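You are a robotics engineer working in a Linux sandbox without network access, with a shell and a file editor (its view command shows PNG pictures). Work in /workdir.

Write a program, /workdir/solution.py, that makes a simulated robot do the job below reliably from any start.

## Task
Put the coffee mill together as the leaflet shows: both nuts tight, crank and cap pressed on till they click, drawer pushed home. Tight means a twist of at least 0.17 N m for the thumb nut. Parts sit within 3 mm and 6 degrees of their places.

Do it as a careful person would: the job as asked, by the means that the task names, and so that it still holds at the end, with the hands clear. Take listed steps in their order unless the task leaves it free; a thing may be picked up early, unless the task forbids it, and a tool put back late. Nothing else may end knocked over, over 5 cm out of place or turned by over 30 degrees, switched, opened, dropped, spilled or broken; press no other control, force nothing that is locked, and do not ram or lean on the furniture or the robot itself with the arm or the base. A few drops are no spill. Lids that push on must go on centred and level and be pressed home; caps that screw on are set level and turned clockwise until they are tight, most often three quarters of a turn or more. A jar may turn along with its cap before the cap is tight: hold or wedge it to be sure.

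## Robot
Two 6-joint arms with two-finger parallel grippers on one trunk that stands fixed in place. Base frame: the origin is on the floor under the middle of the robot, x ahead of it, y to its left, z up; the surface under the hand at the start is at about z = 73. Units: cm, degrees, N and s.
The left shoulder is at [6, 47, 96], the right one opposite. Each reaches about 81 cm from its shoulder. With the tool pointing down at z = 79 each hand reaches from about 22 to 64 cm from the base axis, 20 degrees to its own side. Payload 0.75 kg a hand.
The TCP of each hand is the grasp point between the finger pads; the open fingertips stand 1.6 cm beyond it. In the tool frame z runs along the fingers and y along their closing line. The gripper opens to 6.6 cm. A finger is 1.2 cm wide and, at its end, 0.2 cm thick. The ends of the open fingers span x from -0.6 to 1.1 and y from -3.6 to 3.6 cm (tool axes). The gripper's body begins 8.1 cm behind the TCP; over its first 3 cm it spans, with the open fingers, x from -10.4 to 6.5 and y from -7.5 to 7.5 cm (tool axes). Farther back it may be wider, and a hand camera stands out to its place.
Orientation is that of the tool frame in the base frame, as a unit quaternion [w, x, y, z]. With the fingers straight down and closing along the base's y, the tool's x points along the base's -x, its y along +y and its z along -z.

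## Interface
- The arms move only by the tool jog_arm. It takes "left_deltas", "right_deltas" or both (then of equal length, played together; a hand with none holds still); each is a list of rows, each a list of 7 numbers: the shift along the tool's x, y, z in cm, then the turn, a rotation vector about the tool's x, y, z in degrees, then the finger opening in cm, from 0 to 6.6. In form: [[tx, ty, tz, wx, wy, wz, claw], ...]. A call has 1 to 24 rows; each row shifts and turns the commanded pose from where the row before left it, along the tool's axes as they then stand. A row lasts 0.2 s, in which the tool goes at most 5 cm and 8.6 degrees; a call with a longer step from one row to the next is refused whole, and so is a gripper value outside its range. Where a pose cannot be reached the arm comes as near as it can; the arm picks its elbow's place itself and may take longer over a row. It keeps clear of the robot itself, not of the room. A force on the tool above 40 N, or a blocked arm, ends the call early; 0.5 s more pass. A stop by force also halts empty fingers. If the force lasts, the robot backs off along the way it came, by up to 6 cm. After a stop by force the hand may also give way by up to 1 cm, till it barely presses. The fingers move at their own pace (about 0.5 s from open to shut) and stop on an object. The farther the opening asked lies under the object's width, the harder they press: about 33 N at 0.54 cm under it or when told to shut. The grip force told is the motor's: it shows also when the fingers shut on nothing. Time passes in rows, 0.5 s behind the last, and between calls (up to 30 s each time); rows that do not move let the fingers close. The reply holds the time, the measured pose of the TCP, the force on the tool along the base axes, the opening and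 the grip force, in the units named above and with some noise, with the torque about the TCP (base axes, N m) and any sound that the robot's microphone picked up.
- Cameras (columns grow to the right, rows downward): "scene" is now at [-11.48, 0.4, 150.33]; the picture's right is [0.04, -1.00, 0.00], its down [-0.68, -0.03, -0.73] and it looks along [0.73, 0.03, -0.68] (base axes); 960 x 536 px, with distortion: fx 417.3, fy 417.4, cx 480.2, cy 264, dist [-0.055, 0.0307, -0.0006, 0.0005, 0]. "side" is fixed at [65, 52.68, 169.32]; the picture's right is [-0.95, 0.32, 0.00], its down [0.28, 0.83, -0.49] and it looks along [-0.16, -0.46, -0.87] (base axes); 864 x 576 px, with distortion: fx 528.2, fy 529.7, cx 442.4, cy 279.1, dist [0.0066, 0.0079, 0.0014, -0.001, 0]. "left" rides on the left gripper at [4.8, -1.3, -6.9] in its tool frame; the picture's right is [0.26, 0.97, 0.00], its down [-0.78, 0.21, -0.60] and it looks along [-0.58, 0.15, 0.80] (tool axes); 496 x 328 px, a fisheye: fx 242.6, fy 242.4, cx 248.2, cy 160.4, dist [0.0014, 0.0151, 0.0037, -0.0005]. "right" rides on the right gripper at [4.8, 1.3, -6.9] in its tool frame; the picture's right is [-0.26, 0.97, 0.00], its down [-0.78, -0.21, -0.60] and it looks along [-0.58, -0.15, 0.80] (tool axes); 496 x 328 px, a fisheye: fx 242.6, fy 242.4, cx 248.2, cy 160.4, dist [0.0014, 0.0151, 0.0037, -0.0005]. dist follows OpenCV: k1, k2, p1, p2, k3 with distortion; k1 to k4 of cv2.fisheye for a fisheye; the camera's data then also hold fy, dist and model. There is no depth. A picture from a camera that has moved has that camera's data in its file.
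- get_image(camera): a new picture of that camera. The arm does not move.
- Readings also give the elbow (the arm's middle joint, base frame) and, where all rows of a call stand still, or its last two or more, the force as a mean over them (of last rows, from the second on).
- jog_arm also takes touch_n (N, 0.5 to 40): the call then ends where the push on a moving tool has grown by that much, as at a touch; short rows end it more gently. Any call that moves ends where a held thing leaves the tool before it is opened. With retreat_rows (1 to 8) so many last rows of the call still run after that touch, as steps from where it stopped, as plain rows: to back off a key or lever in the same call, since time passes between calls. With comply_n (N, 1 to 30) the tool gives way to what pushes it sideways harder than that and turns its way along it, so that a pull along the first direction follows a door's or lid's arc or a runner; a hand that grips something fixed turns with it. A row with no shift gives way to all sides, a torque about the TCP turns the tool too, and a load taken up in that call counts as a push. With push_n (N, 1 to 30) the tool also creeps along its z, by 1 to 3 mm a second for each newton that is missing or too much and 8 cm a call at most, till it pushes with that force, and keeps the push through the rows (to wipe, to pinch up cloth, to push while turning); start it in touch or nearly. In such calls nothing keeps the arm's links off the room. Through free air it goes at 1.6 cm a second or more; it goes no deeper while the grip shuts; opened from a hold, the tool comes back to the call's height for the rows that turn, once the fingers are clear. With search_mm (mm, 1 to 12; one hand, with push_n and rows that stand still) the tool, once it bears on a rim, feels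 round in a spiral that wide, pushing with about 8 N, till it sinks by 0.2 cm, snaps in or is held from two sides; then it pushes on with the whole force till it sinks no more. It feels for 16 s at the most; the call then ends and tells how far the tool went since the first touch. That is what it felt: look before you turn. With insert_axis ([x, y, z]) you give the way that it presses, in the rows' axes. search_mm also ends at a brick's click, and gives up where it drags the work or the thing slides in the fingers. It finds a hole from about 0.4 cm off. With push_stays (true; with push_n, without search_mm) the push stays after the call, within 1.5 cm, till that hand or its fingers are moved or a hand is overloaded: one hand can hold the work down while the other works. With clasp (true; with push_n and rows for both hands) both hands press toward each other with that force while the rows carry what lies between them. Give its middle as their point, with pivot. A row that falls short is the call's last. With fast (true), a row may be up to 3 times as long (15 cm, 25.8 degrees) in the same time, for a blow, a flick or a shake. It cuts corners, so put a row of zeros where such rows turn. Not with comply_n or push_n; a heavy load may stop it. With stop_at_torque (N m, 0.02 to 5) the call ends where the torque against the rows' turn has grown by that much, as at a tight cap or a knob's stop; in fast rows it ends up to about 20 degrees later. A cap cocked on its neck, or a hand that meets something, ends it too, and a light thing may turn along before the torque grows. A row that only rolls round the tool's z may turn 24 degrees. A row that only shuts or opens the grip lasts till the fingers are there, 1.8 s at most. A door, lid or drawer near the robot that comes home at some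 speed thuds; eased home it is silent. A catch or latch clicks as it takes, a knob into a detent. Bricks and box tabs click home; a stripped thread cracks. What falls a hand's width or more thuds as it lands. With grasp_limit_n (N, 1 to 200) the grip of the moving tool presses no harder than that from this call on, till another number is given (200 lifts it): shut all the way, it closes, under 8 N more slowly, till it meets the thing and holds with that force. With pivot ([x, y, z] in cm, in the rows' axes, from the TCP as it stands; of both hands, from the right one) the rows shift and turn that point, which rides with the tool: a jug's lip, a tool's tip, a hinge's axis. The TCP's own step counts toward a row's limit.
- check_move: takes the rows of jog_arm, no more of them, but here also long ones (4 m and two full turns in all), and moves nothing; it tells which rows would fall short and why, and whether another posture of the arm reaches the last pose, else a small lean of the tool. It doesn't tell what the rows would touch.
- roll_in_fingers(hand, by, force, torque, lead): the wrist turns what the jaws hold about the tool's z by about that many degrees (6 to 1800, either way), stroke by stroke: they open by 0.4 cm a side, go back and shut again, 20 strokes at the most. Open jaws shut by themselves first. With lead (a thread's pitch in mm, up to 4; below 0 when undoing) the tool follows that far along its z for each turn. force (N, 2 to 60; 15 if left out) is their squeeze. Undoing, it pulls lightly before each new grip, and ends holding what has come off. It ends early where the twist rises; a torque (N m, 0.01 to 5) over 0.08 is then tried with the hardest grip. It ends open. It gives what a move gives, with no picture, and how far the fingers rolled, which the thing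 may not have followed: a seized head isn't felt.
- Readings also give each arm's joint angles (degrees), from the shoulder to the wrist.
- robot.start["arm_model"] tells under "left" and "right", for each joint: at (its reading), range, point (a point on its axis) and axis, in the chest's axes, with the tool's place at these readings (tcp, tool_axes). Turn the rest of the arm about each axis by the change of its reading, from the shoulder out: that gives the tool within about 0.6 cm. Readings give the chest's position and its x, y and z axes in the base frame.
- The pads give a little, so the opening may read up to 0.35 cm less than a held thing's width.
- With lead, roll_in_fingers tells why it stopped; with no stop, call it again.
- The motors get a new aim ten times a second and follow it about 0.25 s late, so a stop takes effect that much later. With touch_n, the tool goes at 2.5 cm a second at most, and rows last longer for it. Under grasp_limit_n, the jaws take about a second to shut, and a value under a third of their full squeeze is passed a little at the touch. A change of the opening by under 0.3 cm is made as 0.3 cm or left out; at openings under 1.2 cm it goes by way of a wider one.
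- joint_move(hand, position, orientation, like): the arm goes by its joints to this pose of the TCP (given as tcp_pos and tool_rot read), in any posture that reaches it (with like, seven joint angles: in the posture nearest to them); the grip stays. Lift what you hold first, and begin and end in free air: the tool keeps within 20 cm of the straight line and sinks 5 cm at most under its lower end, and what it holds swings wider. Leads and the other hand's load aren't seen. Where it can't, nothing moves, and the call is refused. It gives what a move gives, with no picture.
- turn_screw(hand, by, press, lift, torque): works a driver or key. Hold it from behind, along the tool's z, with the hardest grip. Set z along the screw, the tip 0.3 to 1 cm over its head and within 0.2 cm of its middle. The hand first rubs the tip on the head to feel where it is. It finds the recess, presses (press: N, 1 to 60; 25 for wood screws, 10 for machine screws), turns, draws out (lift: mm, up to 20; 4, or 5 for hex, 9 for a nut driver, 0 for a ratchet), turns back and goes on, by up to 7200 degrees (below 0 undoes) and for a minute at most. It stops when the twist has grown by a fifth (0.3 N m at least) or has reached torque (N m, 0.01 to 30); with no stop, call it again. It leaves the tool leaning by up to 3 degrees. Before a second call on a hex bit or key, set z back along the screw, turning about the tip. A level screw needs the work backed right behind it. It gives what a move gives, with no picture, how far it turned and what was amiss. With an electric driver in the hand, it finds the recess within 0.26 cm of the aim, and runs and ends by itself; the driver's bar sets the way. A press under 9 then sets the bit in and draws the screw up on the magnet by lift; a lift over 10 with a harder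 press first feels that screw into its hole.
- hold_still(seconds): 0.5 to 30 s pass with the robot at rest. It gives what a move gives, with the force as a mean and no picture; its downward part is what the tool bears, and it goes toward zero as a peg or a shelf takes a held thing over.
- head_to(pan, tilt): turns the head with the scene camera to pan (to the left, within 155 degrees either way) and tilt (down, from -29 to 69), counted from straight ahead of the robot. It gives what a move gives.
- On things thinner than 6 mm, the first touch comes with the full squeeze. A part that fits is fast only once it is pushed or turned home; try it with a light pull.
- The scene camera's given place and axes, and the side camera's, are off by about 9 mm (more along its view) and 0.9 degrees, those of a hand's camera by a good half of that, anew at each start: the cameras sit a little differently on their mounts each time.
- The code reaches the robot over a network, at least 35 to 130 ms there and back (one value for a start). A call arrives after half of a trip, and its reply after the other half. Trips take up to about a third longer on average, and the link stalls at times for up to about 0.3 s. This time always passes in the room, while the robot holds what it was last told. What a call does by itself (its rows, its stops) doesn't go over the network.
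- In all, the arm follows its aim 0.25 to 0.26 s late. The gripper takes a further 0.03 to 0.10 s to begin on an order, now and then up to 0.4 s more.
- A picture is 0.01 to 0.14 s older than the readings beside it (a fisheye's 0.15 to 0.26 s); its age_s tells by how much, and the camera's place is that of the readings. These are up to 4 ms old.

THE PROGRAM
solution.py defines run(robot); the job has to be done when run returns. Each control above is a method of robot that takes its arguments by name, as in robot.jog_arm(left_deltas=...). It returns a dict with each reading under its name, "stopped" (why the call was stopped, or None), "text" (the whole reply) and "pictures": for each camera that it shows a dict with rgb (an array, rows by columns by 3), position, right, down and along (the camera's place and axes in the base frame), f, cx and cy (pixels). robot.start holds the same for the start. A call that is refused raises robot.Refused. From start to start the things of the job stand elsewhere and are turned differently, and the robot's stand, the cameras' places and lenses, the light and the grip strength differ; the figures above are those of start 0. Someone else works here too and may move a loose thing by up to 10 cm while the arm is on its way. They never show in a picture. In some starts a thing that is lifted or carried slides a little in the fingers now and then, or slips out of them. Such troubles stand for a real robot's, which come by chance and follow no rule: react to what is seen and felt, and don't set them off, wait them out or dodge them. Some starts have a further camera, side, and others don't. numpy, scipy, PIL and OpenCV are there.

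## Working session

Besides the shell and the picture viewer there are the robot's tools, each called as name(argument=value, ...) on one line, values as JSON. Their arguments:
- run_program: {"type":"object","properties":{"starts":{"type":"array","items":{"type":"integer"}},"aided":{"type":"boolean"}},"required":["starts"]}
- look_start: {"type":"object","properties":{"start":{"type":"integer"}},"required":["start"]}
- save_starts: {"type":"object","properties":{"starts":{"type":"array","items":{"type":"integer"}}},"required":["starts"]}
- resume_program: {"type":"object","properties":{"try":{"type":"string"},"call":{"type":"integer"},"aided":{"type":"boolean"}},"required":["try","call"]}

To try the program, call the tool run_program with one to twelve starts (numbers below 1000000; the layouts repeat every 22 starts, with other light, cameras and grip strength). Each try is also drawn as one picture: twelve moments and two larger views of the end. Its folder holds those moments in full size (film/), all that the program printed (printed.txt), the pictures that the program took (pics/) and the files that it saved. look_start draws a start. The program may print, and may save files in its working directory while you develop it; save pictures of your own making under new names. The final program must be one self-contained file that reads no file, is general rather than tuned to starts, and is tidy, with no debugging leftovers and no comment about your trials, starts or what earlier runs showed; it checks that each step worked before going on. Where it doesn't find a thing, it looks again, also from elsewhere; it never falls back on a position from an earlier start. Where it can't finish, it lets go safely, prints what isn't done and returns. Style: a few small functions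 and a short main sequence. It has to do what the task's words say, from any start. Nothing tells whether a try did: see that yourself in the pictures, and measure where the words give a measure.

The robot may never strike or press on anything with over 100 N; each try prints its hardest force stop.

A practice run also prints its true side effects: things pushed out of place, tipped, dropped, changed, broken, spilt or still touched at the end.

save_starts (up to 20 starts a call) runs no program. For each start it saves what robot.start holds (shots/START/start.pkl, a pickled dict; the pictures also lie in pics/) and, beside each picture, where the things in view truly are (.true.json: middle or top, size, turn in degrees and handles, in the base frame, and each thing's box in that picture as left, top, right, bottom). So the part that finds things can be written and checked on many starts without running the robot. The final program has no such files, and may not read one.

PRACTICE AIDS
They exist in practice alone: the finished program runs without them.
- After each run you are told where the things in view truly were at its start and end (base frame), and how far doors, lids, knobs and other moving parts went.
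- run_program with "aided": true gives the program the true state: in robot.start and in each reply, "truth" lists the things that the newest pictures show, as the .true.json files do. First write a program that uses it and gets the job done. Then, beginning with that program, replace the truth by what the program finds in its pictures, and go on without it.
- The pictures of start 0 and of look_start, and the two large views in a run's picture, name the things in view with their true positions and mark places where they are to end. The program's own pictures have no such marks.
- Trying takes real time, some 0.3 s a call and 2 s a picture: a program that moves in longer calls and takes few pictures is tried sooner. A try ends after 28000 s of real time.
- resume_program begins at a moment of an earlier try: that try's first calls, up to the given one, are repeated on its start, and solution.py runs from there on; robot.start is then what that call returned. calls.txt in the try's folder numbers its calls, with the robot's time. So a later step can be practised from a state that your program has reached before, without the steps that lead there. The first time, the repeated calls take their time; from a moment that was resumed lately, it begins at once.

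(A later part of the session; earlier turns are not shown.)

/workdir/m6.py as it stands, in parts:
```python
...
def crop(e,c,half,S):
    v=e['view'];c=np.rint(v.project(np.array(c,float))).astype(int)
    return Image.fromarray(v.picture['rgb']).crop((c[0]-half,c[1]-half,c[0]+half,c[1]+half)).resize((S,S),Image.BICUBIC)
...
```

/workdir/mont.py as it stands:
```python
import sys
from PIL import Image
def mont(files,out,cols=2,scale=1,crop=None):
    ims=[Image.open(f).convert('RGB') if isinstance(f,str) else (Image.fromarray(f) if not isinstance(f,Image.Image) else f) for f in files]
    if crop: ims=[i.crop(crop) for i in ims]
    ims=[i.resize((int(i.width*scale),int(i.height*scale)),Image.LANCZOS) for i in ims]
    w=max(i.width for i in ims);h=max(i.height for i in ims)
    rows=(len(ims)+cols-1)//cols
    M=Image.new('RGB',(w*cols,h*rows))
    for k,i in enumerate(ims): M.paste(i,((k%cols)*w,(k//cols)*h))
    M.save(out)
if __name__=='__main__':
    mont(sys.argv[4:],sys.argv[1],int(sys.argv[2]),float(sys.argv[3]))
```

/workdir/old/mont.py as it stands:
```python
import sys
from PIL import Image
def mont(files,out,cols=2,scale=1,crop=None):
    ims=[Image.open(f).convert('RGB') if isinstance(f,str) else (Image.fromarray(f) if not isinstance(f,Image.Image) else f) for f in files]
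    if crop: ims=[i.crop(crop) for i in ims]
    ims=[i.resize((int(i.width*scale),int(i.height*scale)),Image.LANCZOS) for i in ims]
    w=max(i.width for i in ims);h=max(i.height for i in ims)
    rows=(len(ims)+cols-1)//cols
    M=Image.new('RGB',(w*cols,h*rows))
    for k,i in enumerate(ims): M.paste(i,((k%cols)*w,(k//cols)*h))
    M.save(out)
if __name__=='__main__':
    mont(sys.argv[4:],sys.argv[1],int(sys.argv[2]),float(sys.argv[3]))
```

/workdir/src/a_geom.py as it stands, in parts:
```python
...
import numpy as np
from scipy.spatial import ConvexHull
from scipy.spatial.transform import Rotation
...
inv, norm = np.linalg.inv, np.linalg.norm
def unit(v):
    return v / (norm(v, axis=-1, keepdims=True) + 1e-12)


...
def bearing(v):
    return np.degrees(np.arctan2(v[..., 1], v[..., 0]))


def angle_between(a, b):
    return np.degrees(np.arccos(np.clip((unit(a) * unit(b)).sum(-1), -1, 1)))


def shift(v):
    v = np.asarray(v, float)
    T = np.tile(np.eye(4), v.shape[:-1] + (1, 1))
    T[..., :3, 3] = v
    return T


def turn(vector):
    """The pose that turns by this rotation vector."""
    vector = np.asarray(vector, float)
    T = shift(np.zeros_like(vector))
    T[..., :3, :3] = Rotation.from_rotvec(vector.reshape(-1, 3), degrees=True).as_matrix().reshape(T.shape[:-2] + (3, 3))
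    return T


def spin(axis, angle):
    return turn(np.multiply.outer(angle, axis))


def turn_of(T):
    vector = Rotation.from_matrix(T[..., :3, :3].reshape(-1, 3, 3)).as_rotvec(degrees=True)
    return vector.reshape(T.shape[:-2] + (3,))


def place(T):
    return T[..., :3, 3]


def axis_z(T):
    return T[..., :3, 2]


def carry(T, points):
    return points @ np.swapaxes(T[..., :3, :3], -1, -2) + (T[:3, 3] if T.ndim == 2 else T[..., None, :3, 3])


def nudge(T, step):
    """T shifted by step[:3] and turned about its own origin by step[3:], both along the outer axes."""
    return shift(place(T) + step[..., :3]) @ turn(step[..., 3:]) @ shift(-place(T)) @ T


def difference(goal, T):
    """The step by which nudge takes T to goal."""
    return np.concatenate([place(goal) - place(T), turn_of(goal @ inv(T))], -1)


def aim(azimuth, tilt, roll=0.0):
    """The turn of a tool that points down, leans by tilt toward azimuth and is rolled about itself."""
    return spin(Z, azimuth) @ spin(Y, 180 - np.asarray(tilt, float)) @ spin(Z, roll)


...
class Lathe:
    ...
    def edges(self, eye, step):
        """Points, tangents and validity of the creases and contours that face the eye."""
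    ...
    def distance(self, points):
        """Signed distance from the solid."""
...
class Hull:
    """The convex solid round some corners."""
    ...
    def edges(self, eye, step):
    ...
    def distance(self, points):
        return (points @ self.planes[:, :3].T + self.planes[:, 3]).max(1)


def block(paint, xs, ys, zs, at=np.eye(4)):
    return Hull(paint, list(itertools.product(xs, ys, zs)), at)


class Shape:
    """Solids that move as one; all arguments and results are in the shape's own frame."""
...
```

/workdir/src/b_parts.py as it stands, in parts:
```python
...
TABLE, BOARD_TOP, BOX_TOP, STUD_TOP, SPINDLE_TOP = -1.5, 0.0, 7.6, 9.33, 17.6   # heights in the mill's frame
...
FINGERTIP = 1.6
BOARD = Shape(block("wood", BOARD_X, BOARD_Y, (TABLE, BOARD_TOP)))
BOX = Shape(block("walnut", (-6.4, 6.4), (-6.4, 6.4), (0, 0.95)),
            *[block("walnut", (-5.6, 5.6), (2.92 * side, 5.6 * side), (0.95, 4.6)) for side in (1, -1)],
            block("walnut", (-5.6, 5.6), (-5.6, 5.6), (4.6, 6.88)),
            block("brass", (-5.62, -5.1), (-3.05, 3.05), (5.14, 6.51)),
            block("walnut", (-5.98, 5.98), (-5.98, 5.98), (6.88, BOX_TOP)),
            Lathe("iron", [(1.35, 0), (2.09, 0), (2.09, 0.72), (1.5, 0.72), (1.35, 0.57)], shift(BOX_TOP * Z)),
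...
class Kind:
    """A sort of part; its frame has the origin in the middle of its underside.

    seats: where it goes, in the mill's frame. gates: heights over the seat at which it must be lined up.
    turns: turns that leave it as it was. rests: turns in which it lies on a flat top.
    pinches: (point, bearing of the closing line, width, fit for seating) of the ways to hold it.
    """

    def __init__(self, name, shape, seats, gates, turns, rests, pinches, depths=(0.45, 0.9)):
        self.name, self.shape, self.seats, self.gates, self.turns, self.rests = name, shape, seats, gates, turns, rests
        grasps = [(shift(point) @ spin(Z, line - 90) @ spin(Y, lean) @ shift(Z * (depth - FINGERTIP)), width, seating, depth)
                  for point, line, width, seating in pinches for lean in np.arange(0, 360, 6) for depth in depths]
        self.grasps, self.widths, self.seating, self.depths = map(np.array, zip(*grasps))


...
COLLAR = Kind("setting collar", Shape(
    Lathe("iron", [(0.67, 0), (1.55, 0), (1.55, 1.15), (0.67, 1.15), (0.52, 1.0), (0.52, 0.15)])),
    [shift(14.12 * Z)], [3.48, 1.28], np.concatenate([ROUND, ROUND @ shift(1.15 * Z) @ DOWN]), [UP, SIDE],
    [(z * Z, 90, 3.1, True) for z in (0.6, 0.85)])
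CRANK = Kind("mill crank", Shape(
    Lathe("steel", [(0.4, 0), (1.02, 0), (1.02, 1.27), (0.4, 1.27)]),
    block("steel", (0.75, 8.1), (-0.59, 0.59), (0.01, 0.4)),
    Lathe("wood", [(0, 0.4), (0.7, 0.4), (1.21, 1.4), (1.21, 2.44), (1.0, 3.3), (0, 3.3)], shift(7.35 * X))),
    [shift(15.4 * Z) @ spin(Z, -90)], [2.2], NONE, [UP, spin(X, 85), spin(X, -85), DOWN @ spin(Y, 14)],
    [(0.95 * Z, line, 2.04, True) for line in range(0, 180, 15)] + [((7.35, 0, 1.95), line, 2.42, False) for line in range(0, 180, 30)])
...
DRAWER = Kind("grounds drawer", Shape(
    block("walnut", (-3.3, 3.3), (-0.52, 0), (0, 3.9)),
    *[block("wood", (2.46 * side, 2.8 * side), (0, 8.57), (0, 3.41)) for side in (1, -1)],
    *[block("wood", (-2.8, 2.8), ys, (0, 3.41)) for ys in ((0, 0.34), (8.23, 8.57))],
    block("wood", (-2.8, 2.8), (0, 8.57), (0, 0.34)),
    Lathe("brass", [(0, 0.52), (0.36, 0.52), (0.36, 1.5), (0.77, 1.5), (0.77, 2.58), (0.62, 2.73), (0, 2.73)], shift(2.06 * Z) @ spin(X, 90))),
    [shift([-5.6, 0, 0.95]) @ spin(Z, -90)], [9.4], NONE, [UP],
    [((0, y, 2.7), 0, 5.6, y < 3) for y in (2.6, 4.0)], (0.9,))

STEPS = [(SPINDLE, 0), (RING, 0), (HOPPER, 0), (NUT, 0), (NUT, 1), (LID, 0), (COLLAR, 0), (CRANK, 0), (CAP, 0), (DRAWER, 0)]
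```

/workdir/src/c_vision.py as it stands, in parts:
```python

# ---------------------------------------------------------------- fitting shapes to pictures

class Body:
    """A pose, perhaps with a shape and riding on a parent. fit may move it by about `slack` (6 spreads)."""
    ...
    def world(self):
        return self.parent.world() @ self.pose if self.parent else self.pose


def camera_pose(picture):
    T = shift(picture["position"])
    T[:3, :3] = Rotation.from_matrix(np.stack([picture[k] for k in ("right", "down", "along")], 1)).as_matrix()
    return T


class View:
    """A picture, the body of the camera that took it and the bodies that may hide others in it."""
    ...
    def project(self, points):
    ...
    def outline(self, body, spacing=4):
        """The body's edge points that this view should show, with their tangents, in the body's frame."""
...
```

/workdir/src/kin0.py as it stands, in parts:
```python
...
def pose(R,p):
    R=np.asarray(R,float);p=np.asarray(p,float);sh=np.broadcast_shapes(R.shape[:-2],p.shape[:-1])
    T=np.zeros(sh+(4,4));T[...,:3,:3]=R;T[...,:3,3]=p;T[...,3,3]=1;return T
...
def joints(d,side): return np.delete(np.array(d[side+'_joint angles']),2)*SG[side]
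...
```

```bash
cd /workdir && python3 - <<'E'
s=open('src/b_parts.py').read()
s=s.replace('''    seats: where it goes, in the mill's frame. gates: heights over the seat at which it must be lined up.
''','''    seats: where it goes, in the mill's frame. gates: distances from there, along `way`, at which it must be lined up.
''').replace("pinches, depths=(0.45, 0.9)):","pinches, depths=(0.45, 0.9), way=Z):").replace('''self.turns, self.rests = name, shape, seats, gates, turns, rests
''','''self.way = name, shape, seats, gates, way
        self.turns, self.rests = turns, rests
''').replace('''[((0, y, 2.7), 0, 5.6, y < 3) for y in (2.6, 4.0)], (0.9,))''','''[((0, -2.1, 2.06), 0, 1.54, True), ((0, 4, 2.6), 0, 5.6, False)], (0.9,), -X)''')
open('src/b_parts.py','w').write(s)
E
cat > src/d_arm.py <<'E'


# ---------------------------------------------------------------- the arms

UPPER_ARM, FOREARM, WRIST_TO_TOOL, ELBOW_OFFSET = 30.58, 30.0, 19.98, 11.25
JOINT_RANGE = np.array([[-120, -80, 30, -165, 14, -168], [120, 66, 160, 165, 120, 168]])
SAG = np.array([0, -0.75, 0.3, 0, -0.4, 0])       # how far a joint's aim must lead it: the mean ...
PLAY = np.array([0.2, 1.05, 0.8, 0, 0, 0])        # ... and what friction adds in the way that it moves
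WIDE_OPEN = 6.6


class Trouble(Exception):
    """Something that stops the present step."""


def forward(shoulder, q):
    waist, lift, elbow, twist, pitch, roll = np.moveaxis(q, -1, 0)
    return (shift(shoulder) @ spin(Z, waist) @ spin(Y, lift + ELBOW_OFFSET) @ shift(UPPER_ARM * Z) @ spin(Y, elbow - ELBOW_OFFSET)
            @ shift(FOREARM * Z) @ spin(Z, twist) @ spin(Y, pitch) @ spin(Z, roll) @ shift(WRIST_TO_TOOL * Z))


def inverse(shoulder, T):
    """The joints for a tool pose; out of reach, the elbow comes out straight."""
    wrist = place(T) - WRIST_TO_TOOL * axis_z(T) - shoulder
    span = np.minimum(norm(wrist, axis=-1), UPPER_ARM + FOREARM - 1e-6)
    elbow = np.degrees(np.arccos(np.clip((span ** 2 - UPPER_ARM ** 2 - FOREARM ** 2) / (2 * UPPER_ARM * FOREARM), -1, 1)))
    lift = angle_between(wrist, Z) - np.degrees(np.arcsin(FOREARM * np.sin(np.radians(elbow)) / span))
    M = spin(Y, -lift - elbow) @ spin(Z, -bearing(wrist)) @ T
    return np.stack([bearing(wrist), lift - ELBOW_OFFSET, elbow + ELBOW_OFFSET, bearing(axis_z(M)),
                     angle_between(axis_z(M), Z), bearing(M[..., 2, :2] * [-1, 1])], -1)


def strain(q):
    """A cost that grows toward the ends of the joints' useful range and is infinite beyond them."""
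    margin = np.minimum(q - JOINT_RANGE[0], JOINT_RANGE[1] - q)
    return np.where(margin.min(-1) > 0, np.exp(-np.abs(margin) / [5, 4, 9, 10, 7, 10]).sum(-1), np.inf)


def finger_section(z):
    """The ends in x and in y of a finger's cross-section."""
    back = (FINGERTIP - z) / 5.3
    return (-0.5 - 1.89 * back, 0.48 + 1.05 * back), (0.52 * back, 0.16 + 2.35 * back)


def finger_shape(side, ends):
    return Shape(Hull("black", [(x, side * y, z) for z in ends for x, y in itertools.product(*finger_section(z))]))


def hand_balls():
    """Balls that fill the hand: x, y, z, radius, and the share of the finger opening that adds to y."""
    balls = [(x, 1.6, z, 1.15) for x in (-1.9, -0.3, 1.3) for z in (-5.2, -7)]
    for z in (1.5, 1.15, 0.7, 0.1, -0.7, -1.6, -2.6, -3.7):
        (left, right), (inner, outer) = finger_section(z)
        r = (outer - inner) / 2
        balls += [(x, inner + r, z, r) for x in np.linspace(left + r, right - r, 3)]
    balls = [(x, side * y, z, r, side / 2) for x, y, z, r in balls for side in (1, -1)]
    balls += [(x, y, -9.7, 1.9, 0) for x in (-1.9, 1.1) for y in (-6, -3, 0, 3, 6)]
    balls += [(x, y, z, 1.9, 0) for x in (-6.3, -9.2) for y in (-1.1, 1.1) for z in (-10.1, -12.7)]
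    balls += [(x, y, z, r, 0) for x, z, r in ((4.9, -7.5, 1.3), (3.8, -10, 1.7)) for y in (-1.5, 1.5)]
    return np.array(balls + [(-0.4, 0, z, 3.7, 0) for z in (-13, -17, -21)])


BALLS = hand_balls()
FINGERS = {side: (finger_shape(side, (FINGERTIP, -3.7)), Shape(block("black", (-2.7, 2.1), (0.55 * side, 2.65 * side), (-8.1, -3.7))))
           for side in (1, -1)}
PALM = Shape(block("black", (-3.4, 2.6), (-7.5, 7.5), (-11, -8)), block("black", (-10.8, 2.6), (-2.8, 2.8), (-24, -8.5)))


class Arm:
    """One arm. `hand` is where its fingers truly are: the readings, corrected by `bias` and `tool`."""

    def __init__(self, robot, side):
        self.robot, self.side = robot, side
        self.shoulder = np.array([6.0, 47 if side == "left" else -47, 96])
        self.bias, self.tool, self.doubt = np.zeros(6), shift([0.41, 0, -0.12]), (1.2, 3)
        self.claw, self.load = WIDE_OPEN, None
        self.read(robot.start)
        self.sent = self.told
        self.given_mount = inv(self.told) @ camera_pose(robot.start["pictures"][side])
        self.mount = inv(self.tool) @ self.given_mount

    def pose_at(self, q):
        return forward(self.shoulder, q + self.bias) @ self.tool

    def joints_for(self, hand):
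        return inverse(self.shoulder, hand @ inv(self.tool)) - self.bias

    def read(self, reply):
        told = shift(reply[self.side + "_tcp_pos"])
        told[:3, :3] = Rotation.from_quat(np.roll(reply[self.side + "_tool_rot"], -1)).as_matrix()
        self.reply, self.gap, self.force = reply, reply[self.side + "_finger_gap"], np.array(reply[self.side + "_ft_force"])
        self.note(told)

    def note(self, told):
        self.told, self.q = told, inverse(self.shoulder, told)
        self.hand = Body(None, self.pose_at(self.q), self.doubt)
        self.fingers = [Body(FINGERS[side][k], shift(side * self.gap / 2 * Y), parent=self.hand) for k in (0, 1) for side in (1, -1)]
        if self.load:
            self.load.parent = self.hand

    def position(self):
        return place(self.hand.anchor)

    def balls(self, q, gap):
        """Centres of the balls that fill hand and forearm at these joints, and their radii."""
        hand = self.pose_at(q)
        centres = carry(hand, BALLS[:, :3] + np.multiply.outer(np.multiply.outer(gap, BALLS[:, 4]), Y))
        elbow = self.shoulder + UPPER_ARM * axis_z(spin(Z, q[..., 0]) @ spin(Y, q[..., 1] + ELBOW_OFFSET))
        forearm = np.linspace(elbow, centres[..., -1, :], 5, endpoint=False, axis=-2)
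        return np.concatenate([centres, forearm], -2), np.r_[BALLS[:, 3], [3.7] * 5]

    def play(self, poses, **options):
        """Sends the tool's aim through these poses. Returns why it was stopped, if it was."""
        rows = []
        for goal in poses:
            start, whole = self.sent, difference(goal, self.sent)
            count = int(max(norm(whole[:3]) / 4.8, norm(whole[3:]) / 8.3)) + 1
            for k in range(1, count + 1):
                step = inv(self.sent) @ nudge(start, whole * k / count)
                row = np.r_[place(step), turn_of(step)].round(2)
                self.sent = self.sent @ shift(row[:3]) @ turn(row[3:])
                rows.append([*row.tolist(), float(self.claw)])
        for first in range(0, len(rows), 24):
            self.read(self.robot.jog_arm(**{self.side + "_deltas": rows[first:first + 24]}, **options))
            if self.reply["stopped"]:
                self.sent = self.told
                return self.reply["stopped"]
        return None

    def grip(self, claw, **options):
        self.claw = min(claw, WIDE_OPEN)
        return self.play([self.sent] * 2, **options)

    def glide(self, step, **options):
        return self.play([shift(step) @ self.sent], **options)

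    def follow(self, path, pace=3.5):
        """Moves through free air by these joints, at `pace` cm a row, leading each joint by its sag and play."""
        poses, q, lead = [], self.q, inverse(self.shoulder, self.sent) - self.q
        for goal in path:
            moves = np.tanh((goal - q) / 0.3)
            lead = SAG + PLAY * moves + np.clip(lead - SAG, -PLAY, PLAY) * (1 - np.abs(moves))
            count = int(norm((goal - q) * [1.1, 1.1, 0.8, 0.45, 0.45, 0.45]) / pace) + 1
            poses += list(forward(self.shoulder, np.linspace(q, goal, count + 1) + lead))
            q = goal
        stopped = self.play(poses + poses[-1:])
        if stopped:
            raise Trouble(f"the {self.side} arm was stopped: {stopped}")
        self.sent = forward(self.shoulder, self.q + lead)

    def move_straight(self, goal, pace=1.5):
        whole = difference(goal, self.hand.anchor)
        count = int(max(norm(whole[:3]) / 2.5, norm(whole[3:]) / 8)) + 1
        self.follow(self.joints_for(nudge(self.hand.anchor, np.outer(np.arange(1, count + 1) / count, whole))), pace)

    def withdraw(self, step):
        self.move_straight(shift(step) @ self.hand.anchor)

    def ease(self, goal, way=Z, tolerance=0.04, pace=0.4, give=0.7):
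        """Brings the hand to the point goal against `way`, steering by the readings in short steps.

        Returns False where it is held up so that its aim gets `give` cm ahead of it.
        """
        ahead = 0.0
        for _ in range(20 + int(norm(goal - self.position()) / pace)):
            error = goal - self.position()
            left, aside = -error @ way, error - (error @ way) * way
            if left < tolerance and norm(aside) < tolerance:
                break
            advance = np.clip(0.75 * left + ahead * 0.2, 0, pace) if left > tolerance else 0
            stopped = self.glide(aside * np.clip(0.08 / (norm(aside) + 1e-6), 0.8, 1.6) - advance * way)
            ahead = max(0.0, ahead + advance - (left - (self.position() - goal) @ way))
            if stopped or ahead > give:
                return False
        return True
E
cat > src/e_plan.py <<'E'


# ---------------------------------------------------------------- the bench: what stands where, and how to get round it

ROOM = Shape(block("", (-30, 19.5), (-62, 62), (0, 84)),          # the robot's own stand
             block("", (0, 120), (-90, -60), (0, 200)),           # the wall on the right
             block("", (56, 120), (-90, 90), (124, 200)))         # the cupboard overhead
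SURROUNDS = Shape(block("", (-60, 60), (-90, 90), (-20, TABLE)),  # in the mill's frame: the table and the leaflet
                  Hull("", [(x, y, z) for y in (-8, 52) for x, z in ((14, TABLE), (24, 26), (40, 26), (40, TABLE))]))
GRADE = np.r_[np.clip(0.15 + 0.1 * (FINGERTIP - BALLS[:, 2]), 0, 1.3), [1.5] * 5]    # room wanted round each ball


class Part(Body):
    def __init__(self, kind, pose):
        super().__init__(kind.shape, pose)
        self.kind, self.seated = kind, False

    def centre(self):
        return carry(self.world(), self.shape.middle)


def distances(points, bodies, limit=7.0):
    """How far each point is from the nearest body, up to limit."""
    flat = points.reshape(-1, 3)
    found = np.full(len(flat), limit)
    for body in bodies:
        for solid in body.shape.solids:
            T = body.world() @ solid.at
            corners = carry(T, solid.corners)
            low, high = corners.min(0) - limit, corners.max(0) + limit
            near = np.flatnonzero((flat[:, 1] > low[1]) & (flat[:, 1] < high[1]) & (flat[:, 2] < high[2]))
            near = near[(flat[near, 0] > low[0]) & (flat[near, 0] < high[0])]
            if len(near):
                found[near] = np.minimum(found[near], solid.distance(carry(inv(T), flat[near])))
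    return found.reshape(points.shape[:-1])


class Bench:
    def __init__(self, robot):
        self.robot, self.parts, self.random = robot, [], np.random.default_rng(0)
        self.arms = [Arm(robot, side) for side in ("left", "right")]
        self.mill = Body(BOX, shift([55, 0, 74.5]))
        self.board = Body(BOARD, np.eye(4), parent=self.mill)
        self.furniture = [Body(ROOM, np.eye(4)), Body(SURROUNDS, np.eye(4), parent=self.mill)]

    def other(self, arm):
        return self.arms[1 - self.arms.index(arm)]

    def things(self, but=None):
        return [self.mill, self.board] + [part for part in self.parts if part is not but]

    def snap(self, arm):
        """A view from the arm's camera."""
        picture = self.robot.get_image(camera=arm.side)["pictures"][arm.side]
        arm.note(camera_pose(picture) @ inv(arm.given_mount))
        other = self.other(arm)
        screens = self.things() + arm.fingers + other.fingers + [Body(PALM, other.hand.pose)]
        return View(picture, Body(None, arm.mount, parent=arm.hand), screens)

    def room(self, arm, q):
        """The least free room round the arm and its load at each of these joints."""
        centres, radii = arm.balls(q, arm.gap)
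        if arm.load:
            skin = carry(arm.load.pose, arm.load.shape.edges(99 * Z + X, 2.0)[0])
            centres, radii = np.concatenate([centres, carry(arm.pose_at(q), skin)], -2), np.r_[radii, np.zeros(len(skin))]
        other = self.other(arm)
        others, sizes = other.balls(other.q, other.gap)
        apart = (cdist(centres.reshape(-1, 3), others) - sizes).min(1).reshape(centres.shape[:-1]) - 1.5
        return (np.minimum(distances(centres, self.things(but=arm.load) + self.furniture), apart) - radii).min(-1)

    def travel(self, arm, goal):
        """Takes the arm to these joints by the safest of several ways: straight, or over the top at some height."""
        def raised(q, height):
            lifts = q + np.outer(np.arange(40), [0, -1.5, 0.6, 0, 0, 0])
            return lifts[np.argmax(place(arm.pose_at(lifts))[:, 2] > height)]

        def risk(path):
            legs = [(a, b, np.abs(b - a) @ [1, 1, 1, 0.3, 0.3, 0.2]) for a, b in zip([arm.q] + path, path)]
            q = np.concatenate([np.linspace(a, b, int(length / 2.5) + 2)[1:] for a, b, length in legs])
            room = self.room(arm, q)
            return np.exp(-room / 0.6).sum() + 0.003 * len(q), room.min()

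        paths = [[goal]] + [[raised(arm.q, height), raised(goal, height), goal] for height in range(84, 113, 7)]
        (_, room), path = min(((risk(path), path) for path in paths), key=lambda option: option[0])
        if room < min(0, self.room(arm, arm.q[None])[0] - 0.1):
            raise Trouble(f"no free way for the {arm.side} arm")
        for q in path:
            if np.abs(q - arm.q).max() > 0.5 and not (q is not goal and np.array_equal(q, goal)):
                arm.follow([q], 3.0 if arm.load else 4.0)

    def park(self, arm):
        self.travel(arm, arm.joints_for(shift([33, 0.85 * arm.shoulder[1], 104]) @ aim(0, 0)))

    def viewpoint(self, arm, target, azimuth, elevation, distance):
        """Joints from which the arm's camera sees target from about that direction and distance, or None."""
        count, draw = 5000, self.random.uniform
        turns = aim(bearing(target - arm.shoulder) + draw(-90, 90, count), draw(0, 65, count), draw(-170, 170, count))
        rays = turns[:, :3, :3] @ arm.mount[:3, :3] @ unit(np.array([0, -0.17, 1]))
        spans = distance + self.random.exponential(3, count)
        eyes = target - spans[:, None] * rays
        q = arm.joints_for(shift(eyes) @ turns @ shift(-place(arm.mount)))
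        cost = angle_between(rays, axis_z(aim(azimuth, 90 - elevation))) + 2.5 * spans + 10 * strain(q) + 0.02 * np.abs(q - arm.q).sum(1)
        best = [i for i in np.argsort(cost)[:400] if cost[i] < np.inf]
        screens = [b for b in self.things() if b.shape.distance(carry(inv(b.world()), target[None]))[0] > 0.6]
        for first in range(0, len(best), 25):
            some = best[first:first + 25]
            sight = distances(np.linspace(eyes[some], target, 24)[:-2], screens).min(0)
            free = np.flatnonzero((self.room(arm, q[some]) > 1.8) & (sight > 0.2))
            if len(free):
                return q[some[free[0]]]
        return None

    def look(self, arm, target, azimuth, elevation, distance):
        q = self.viewpoint(arm, target, azimuth, elevation, distance)
        if q is None:
            return None
        self.travel(arm, q)
        return self.snap(arm)

    def hand_costs(self, arm, hands, gaps, shifts, bodies):
        """What it costs to bring the hand, open by gaps, to each of these poses from each of the shifts away."""
        cost = np.where(axis_z(hands)[:, 2] < -0.3, 0.0, np.inf)
        gaps, tight = np.broadcast_to(gaps, cost.shape), np.full(len(cost), np.inf)
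        for away in shifts:
            live = np.flatnonzero(cost < np.inf)
            q = arm.joints_for(shift(away) @ hands[live]) if len(live) else np.zeros((0, 6))
            cost[live] += strain(q) / len(shifts)
            live, q = live[cost[live] < np.inf], q[cost[live] < np.inf]
            if not len(live):
                break
            centres, radii = arm.balls(q, gaps[live])
            tight[live] = np.minimum(tight[live], ((distances(centres, bodies, 5.5) - radii) / GRADE).min(1))
            cost[tight < 0.3] = np.inf
        return cost + 3 * np.exp(-1.5 * np.maximum(tight, 0))

    def grasp_costs(self, arm, part, pose, shifts, allowed):
        """For each allowed grasp of the part at pose: its lowest cost over the part's turns, and that hand pose."""
        kind = part.kind
        hands = pose @ kind.turns[:, None] @ kind.grasps
        cost = np.full(hands.shape[:2], np.inf)
        cost[:, allowed] = self.hand_costs(
            arm, hands[:, allowed].reshape(-1, 4, 4), np.tile(opening(kind.widths[allowed]), len(hands)), shifts,
            self.things(but=part) + self.furniture + [Body(kind.shape, pose)]).reshape(len(hands), -1)
        return cost.min(0) + 0.15 / kind.depths, hands[cost.argmin(0), np.arange(len(kind.grasps))]

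    def free_spot(self, part):
        """The roomiest place on the table that both hands reach."""
        spots = np.array([(x, y, place(self.mill.pose)[2] + TABLE) for x in (30, 31.5, 33) for y in np.arange(-14, 15, 2)])
        room = distances(spots + 2 * Z, [p for p in self.parts if p is not part], 13.0)
        return spots[np.argmax(room - 0.12 * np.abs(spots[:, 1]) - 0.2 * np.abs(spots[:, 0] - 31))]

    def stopovers(self, part):
        """Poses in which the part may be set down to be taken anew."""
        kind, spot = part.kind, self.free_spot(part)
        poses = [spin(Z, yaw) for yaw in ([0] if len(kind.turns) > 2 else range(0, 360 // len(kind.turns), 30))]
        if axis_z(part.world())[2] < -0.5 and kind is not COLLAR:
            poses += [spin(Z, yaw) @ kind.rests[1] for yaw in range(0, 360, 45)]
        return [resting(kind, turned, spot) for turned in poses]

    def plan(self, part, seat):
        """The first move of the cheapest chain that takes the part to its seat: arm, grasp, hand pose, next pose."""
        kind, every = part.kind, np.ones(len(part.kind.grasps), bool)
        lifts = np.outer([0, 1.2, 3.5], Z)
        taken = [self.grasp_costs(arm, part, part.world(), lifts, every) for arm in self.arms]
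        nodes = [np.array([cost for cost, _ in taken]),
                 np.array([self.grasp_costs(arm, part, seat, seating_shifts(kind), kind.seating)[0] for arm in self.arms])]
        poses = [part.world(), seat]
        if (nodes[0] + nodes[1]).min() > STOPOVER_COST + 1.5:
            poses += self.stopovers(part)
            nodes += [np.array([self.grasp_costs(arm, part, pose, lifts[::2], every)[0] for arm in self.arms]) for pose in poses[2:]]
        moves = np.array([[(a + b).min() + STOPOVER_COST for b in nodes] for a in nodes])
        total = moves[0] + shortest_path(moves, directed=False, indices=1)
        step = 1 + np.argmin(total[1:])
        if total[step] == np.inf:
            raise Trouble(f"no way to take the {kind.name}")
        side, grasp = np.unravel_index(np.argmin(nodes[0] + nodes[step]), nodes[0].shape)
        return self.arms[side], grasp, taken[side][1][grasp], poses[step]


STOPOVER_COST = 1.5


def opening(width):
    return np.minimum(width + 1.4, WIDE_OPEN)


def seating_shifts(kind):
    top = kind.gates[0] + 2
    return np.outer(np.linspace(0, top, int(top / 2.5) + 2), kind.way)


def resting(kind, turned, spot):
    """The pose of a part that is turned so and lies with its middle over spot."""
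    corners = carry(turned, kind.shape.corners)
    return shift(spot - np.r_[carry(turned, kind.shape.middle)[:2], corners[:, 2].min()]) @ turned
E
sed -i 's/^from scipy.spatial import ConvexHull$/from scipy.optimize import least_squares\nfrom scipy.sparse.csgraph import shortest_path\nfrom scipy.spatial import ConvexHull\nfrom scipy.spatial.distance import cdist/' src/a_geom.py
cat > dev.py <<'E'
import os;os.environ["OMP_NUM_THREADS"]=os.environ["OPENBLAS_NUM_THREADS"]="1"
import sys,pickle,time,glob,json
from PIL import Image
from mont import mont
for _f in sorted(glob.glob('/workdir/src/[a-g]_*.py')): exec(compile(open(_f).read(),_f,'exec'),globals())
np.set_printoptions(precision=2,suppress=True,linewidth=170)
exec(open('/workdir/src/y_tools.py').read(),globals())
class Fake:
    def __init__(s,n): s.start=pickle.load(open(f'/workdir/shots/{n}/start.pkl','rb'))
def truth_of(n):
    seen={}
    for f in sorted(glob.glob(f'/workdir/shots/{n}/pics/*.true.json')):
        for t in json.load(open(f))['things']: seen[(t['name'],tuple(t['centre']))]=t
    return list(seen.values())
E
cat > src/y_tools.py <<'E'


KINDS = {k.name: k for k, _ in STEPS}
def overlay(v,bodies,S=3,at=None,half=None,col=(0,255,255),spacing=4):
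    from PIL import Image
    im=cv2.resize(v.picture['rgb'],None,fx=S,fy=S,interpolation=cv2.INTER_CUBIC)
    for k,b in enumerate(bodies):
        p,t=v.outline(b,spacing)
        for u in v.project(carry(b.world(),p)):
            cv2.circle(im,tuple(np.rint(((u+.5)*S-.5)*16).astype(int)),12,col,-1,cv2.LINE_AA,4)
    if at is not None:
        c=np.rint((v.project(np.array(at,float))+.5)*S).astype(int);h=int(half*S)
        im=np.array(Image.fromarray(im).crop((c[0]-h,c[1]-h,c[0]+h,c[1]+h)))
    return im
def true_mill(truth):
    t=[t for t in truth if t['name']=='mill box'][0];return shift([t['centre'][0],t['centre'][1],74.5])
def true_poses(t,F):
    """candidate poses of a truth entry, the most likely first"""
    k=KINDS[t['name']];mid=shift(-k.shape.middle);c=shift(t['centre']);yaw=t['yaw']+(180 if k is DRAWER else 0)*0
    if t['tilt'] in (0,180): Ts=[c@spin(Z,yaw+a)@spin(X,t['tilt'])@mid for a in ((0,180) if k is DRAWER else (0,))];return Ts
    if k is CRANK and t['tilt']>60: Ts=[c@spin(Z,yaw)@spin(Y,a)@spin(X,s*t['tilt'])@mid for s in(1,-1) for a in range(-15,16,3)]
    elif t['tilt']>80: Ts=[c@spin(Z,yaw+a)@spin(X,t['tilt'])@mid for a in range(0,360,15)]
    else: Ts=[c@spin(Z,a)@spin(X,t['tilt'])@spin(Z,yaw+b-a)@mid for a in range(0,360,10) for b in ((0,180) if k is DRAWER else (0,))]
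    G=[Body(BOARD,F),Body(Shape(SURROUNDS.solids[0]),F)];pts=np.r_[k.shape.corners,k.shape.edges(99*Z+X,.3)[0]]
    def pen(T):
        d=np.array([distances(carry(T,pts),[g]).min() for g in G]);return abs(d.min())+(.3*abs(d.max()) if t['tilt']<80 else 0)
    return sorted(Ts,key=pen)
E
cat > t_plan.py <<'E'
from dev import *
for n in map(int,sys.argv[1:]):
    B=Bench(Fake(n));tr=truth_of(n);F=B.mill.pose=true_mill(tr)
    B.parts=[Part(KINDS[t['name']],true_poses(t,F)[0]) for t in tr if t['name'] in KINDS]
    out=[];t0=time.time()
    for kind,i in STEPS:
        ps=[p for p in B.parts if p.kind is kind and not p.seated]
        if not ps:out.append(kind.name+' missing');continue
        p=ps[0];seat=F@kind.seats[i];s=kind.name.split()[1][:4]+':'
        for k in range(5):
            try:arm,g,hand,to=B.plan(p,seat)
            except Trouble as e:s+='FAIL';break
            ok=np.zeros(len(kind.grasps),bool);ok[g]=1
            c1=B.grasp_costs(arm,p,p.pose,np.outer([0,1.2,3.5],Z),ok)[0][g];c2=B.grasp_costs(arm,p,to,seating_shifts(kind) if to is seat else np.outer([0,3.5],Z),ok)[0][g]
            s+='%s%.0f%s(%.1f,%.1f)'%(arm.side[0].upper(),angle_between(axis_z(hand),-Z),'^' if hand[2,0]>0 else 'v',c1,c2);p.pose=to
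            if to is seat:break
        p.pose=seat;p.seated=True;out.append(s)
    print(n,'%.0fs'%(time.time()-t0),' '.join(out),flush=True)
E
python3 t_plan.py 4 0
```

```text
4 5s spin:L60^(0.6,0.7) ring:L42v(0.9,0.8) hopp:R42v(0.7,0.8) nut:R48v(0.7,0.8) nut:R42^(0.7,0.8) lid:R48v(0.8,0.8) coll:R54v(0.9,0.9) cran:L43^(1.2,0.8)R36^(1.5,2.0) cap:R48v(0.9,0.9) draw:L13^(0.7,0.8)
0 4s spin:L66v(0.9,0.7) ring:R30v(0.7,0.8) hopp:R60v(0.7,0.7) nut:R48v(0.7,0.8) nut:R48v(0.7,0.8) lid:R42v(0.7,0.8) coll:R42v(0.9,0.9) cran:FAIL cap:R19v(2.2,0.9) draw:L18^(0.7,0.8)
```

```bash
cd /workdir && (python3 t_plan.py 1 2 3 5 6 7 8 9 10 11 > v/p1.txt & python3 t_plan.py 12 13 14 15 16 17 18 19 20 21 > v/p2.txt; wait; cat v/p1.txt v/p2.txt)
```

```text
1 4s spin:L66v(0.7,0.8) ring:L54v(0.7,0.9) hopp:R36v(0.7,0.7) nut:R42^(0.7,0.7) nut:R48v(0.7,0.7) lid:R41v(0.8,0.7) coll:R20^(0.8,0.9) cran:L40^(1.4,0.8)R30^(0.8,1.2) cap:R42^(0.8,0.9) draw:L22v(1.6,1.5)R18^(0.8,0.7)
2 3s spin:L66v(0.7,0.7) ring:L48v(0.7,0.8) hopp:R42v(0.7,0.8) nut:R48v(0.7,0.8) nut:R60v(0.7,0.8) lid:R48v(0.8,0.8) coll:R54v(0.9,0.9) cran:L42v(1.0,0.9) cap:R48v(0.9,0.9) draw:R33^(1.7,1.1)
3 3s spin:L60v(0.8,1.4) ring:R48v(1.4,0.7) hopp:R48^(0.7,0.7) nut:R42^(0.7,0.7) nut:R48v(0.7,0.7) lid:R36v(0.7,0.7) coll:R42v(1.1,0.9) cran:FAIL cap:R42^(0.8,0.9) draw:R18^(0.7,0.7)
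5 4s spin:L60^(0.6,0.7) ring:L21^(0.7,0.7) hopp:R36^(0.7,0.7) nut:R48v(0.7,0.8) nut:R48v(0.7,0.8) lid:R54v(0.7,0.7) coll:R42v(0.9,0.9) cran:L43^(1.0,0.7)R36^(1.5,2.0) cap:R48v(1.3,0.9) draw:L18^(0.7,0.8)
6 3s spin:L60^(0.6,0.7) ring:L54v(0.7,0.7) hopp:R48v(0.7,0.8) nut:R48v(0.7,0.8) nut:R48v(0.8,0.8) lid:R60v(0.7,0.7) coll:R27^(0.9,0.9) cran:L42v(0.9,0.9) cap:R48v(0.9,0.9) draw:L0v(0.7,0.7)L18^(0.7,0.8)
7 5s spin:L54^(0.6,0.8) ring:L48v(0.7,0.9) hopp:R36v(0.7,0.7) nut:R48v(0.9,0.7) nut:R48v(0.9,1.0)R19^(0.9,0.9) lid:R29v(0.8,0.7) coll:R42^(0.8,0.9) cran:FAIL cap:R48v(0.9,0.9) draw:L20^(1.0,0.7)R18^(0.7,0.7)
8 4s spin:L54^(0.6,0.7) ring:L30^(0.7,0.7) hopp:R42v(0.7,0.8) nut:R8v(0.7,0.8) nut:R48v(0.9,1.0)R25^(0.8,0.9) lid:R48v(1.1,0.8) coll:R48v(0.9,0.9) cran:L35v(0.8,0.8) cap:R48v(0.9,0.9) draw:R18^(0.7,1.0)
9 4s spin:L60^(0.7,0.8) ring:L48v(0.7,0.9) hopp:R36v(0.7,0.7) nut:R42^(0.7,0.7) nut:R48v(0.7,0.7) lid:R42^(0.7,0.7) coll:R42^(0.8,0.9) cran:L26^(0.9,1.7)R30^(0.9,1.2) cap:R48v(0.9,0.9) draw:L6v(0.7,0.7)R18^(0.7,0.7)
10 4s spin:L60^(0.6,0.7) ring:L48v(0.7,0.8) hopp:R52^(0.7,0.7) nut:R48v(0.7,0.8) nut:R35v(2.1,1.0) lid:R54v(0.7,0.7) coll:R25^(0.9,0.9) cran:L37^(1.4,1.1)L42v(2.5,1.1) cap:R42v(0.9,0.9) draw:R26v(0.7,0.7)L18^(0.7,0.8)
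11 4s spin:L66v(0.7,0.8) ring:L54v(0.7,0.9) hopp:R36v(0.7,0.7) nut:R42^(0.7,0.7) nut:R48v(0.7,0.7) lid:R42^(0.7,0.7) coll:R48v(0.9,0.9) cran:L37^(0.9,0.9)R30^(0.9,1.2) cap:R48v(0.9,0.9) draw:R18^(0.7,0.7)
12 5s spin:L54^(0.6,0.7) ring:L42v(0.8,0.8) hopp:R48v(0.7,0.8) nut:R48v(0.7,0.8) nut:R60v(0.8,0.8) lid:R48v(1.1,0.8) coll:R42v(0.9,0.9) cran:L25^(2.3,1.7)R36^(1.5,2.0) cap:R48v(0.9,0.9) draw:L45^(1.1,0.7)L18^(0.7,0.8)
13 4s spin:L60^(0.6,0.8) ring:L48v(0.7,0.9) hopp:R60v(0.7,0.7) nut:R13v(0.7,0.7) nut:R48v(0.7,0.7) lid:R42^(0.7,0.7) coll:R7v(0.8,0.9) cran:FAIL cap:FAIL draw:R18^(0.9,0.7)
14 4s spin:L60^(0.6,0.7) ring:L54v(0.7,0.7) hopp:R48v(0.7,0.8) nut:R48v(0.7,0.8) nut:R60v(0.7,0.8) lid:R35^(0.7,0.7) coll:R48v(0.9,0.9) cran:L25^(1.4,1.5)R36^(1.5,2.0) cap:R48v(0.9,0.9) draw:L28^(0.7,0.8)
15 5s spin:L54^(0.6,0.8) ring:L54v(0.7,0.9) hopp:R42v(0.7,0.7) nut:FAIL nut:R54v(0.7,0.7) lid:R43v(0.9,0.7) coll:R48v(0.9,0.9) cran:FAIL cap:R42v(0.8,0.9) draw:L6^(1.6,0.7)R18^(0.7,0.7)
16 4s spin:L54^(0.6,0.7) ring:L54v(0.7,0.7) hopp:R42v(0.7,0.8) nut:L23v(1.3,0.9) nut:R48v(0.7,0.8) lid:R48v(0.7,0.8) coll:R48v(0.9,0.9) cran:L25^(0.9,1.5)R36^(1.5,2.0) cap:R48v(0.9,0.9) draw:L18^(0.7,0.8)
17 5s spin:L60v(0.7,0.7) ring:L48v(0.7,0.8) hopp:R60v(0.7,0.7) nut:L54v(0.8,0.7) nut:R60v(1.0,0.8) lid:R42v(1.5,0.8) coll:R54v(0.9,0.9) cran:L25^(0.9,1.5)R36^(1.5,2.0) cap:R42v(0.9,0.9) draw:L18^(0.9,0.8)
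18 4s spin:L48v(0.9,0.7) ring:L48v(0.7,0.8) hopp:R42v(0.7,0.8) nut:R48v(0.7,0.8) nut:R48v(0.7,0.8) lid:R48v(0.7,0.8) coll:R42v(0.9,0.9) cran:FAIL cap:R48v(0.9,0.9) draw:L18^(0.7,0.8)
19 4s spin:L60v(0.9,0.7) ring:L48v(0.7,0.8) hopp:R42v(0.7,0.8) nut:L54v(0.8,0.7) nut:FAIL lid:R54v(0.7,0.7) coll:R54v(0.9,0.9) cran:FAIL cap:R48v(1.4,0.9) draw:L18^(1.4,0.8)
20 4s spin:L60v(0.7,1.4) ring:L54v(1.2,1.6) hopp:R30v(0.7,0.7) nut:R48v(0.8,0.7) nut:R42^(0.7,0.7) lid:R36^(0.7,0.7) coll:R42^(0.8,0.9) cran:L49^(1.2,1.0)R30^(0.8,0.9) cap:R48v(1.1,0.8) draw:R18^(0.8,0.7)
21 4s spin:L60^(0.6,1.4) ring:R48v(0.7,0.7) hopp:R30v(0.7,0.7) nut:R36^(0.7,0.7) nut:R48v(0.7,0.7) lid:R32^(0.7,0.7) coll:R32v(1.1,0.8) cran:L37^(0.8,0.9)R30^(0.9,0.9) cap:R42^(0.8,0.9) draw:L6v(0.7,0.7)R18^(0.7,0.7)
```

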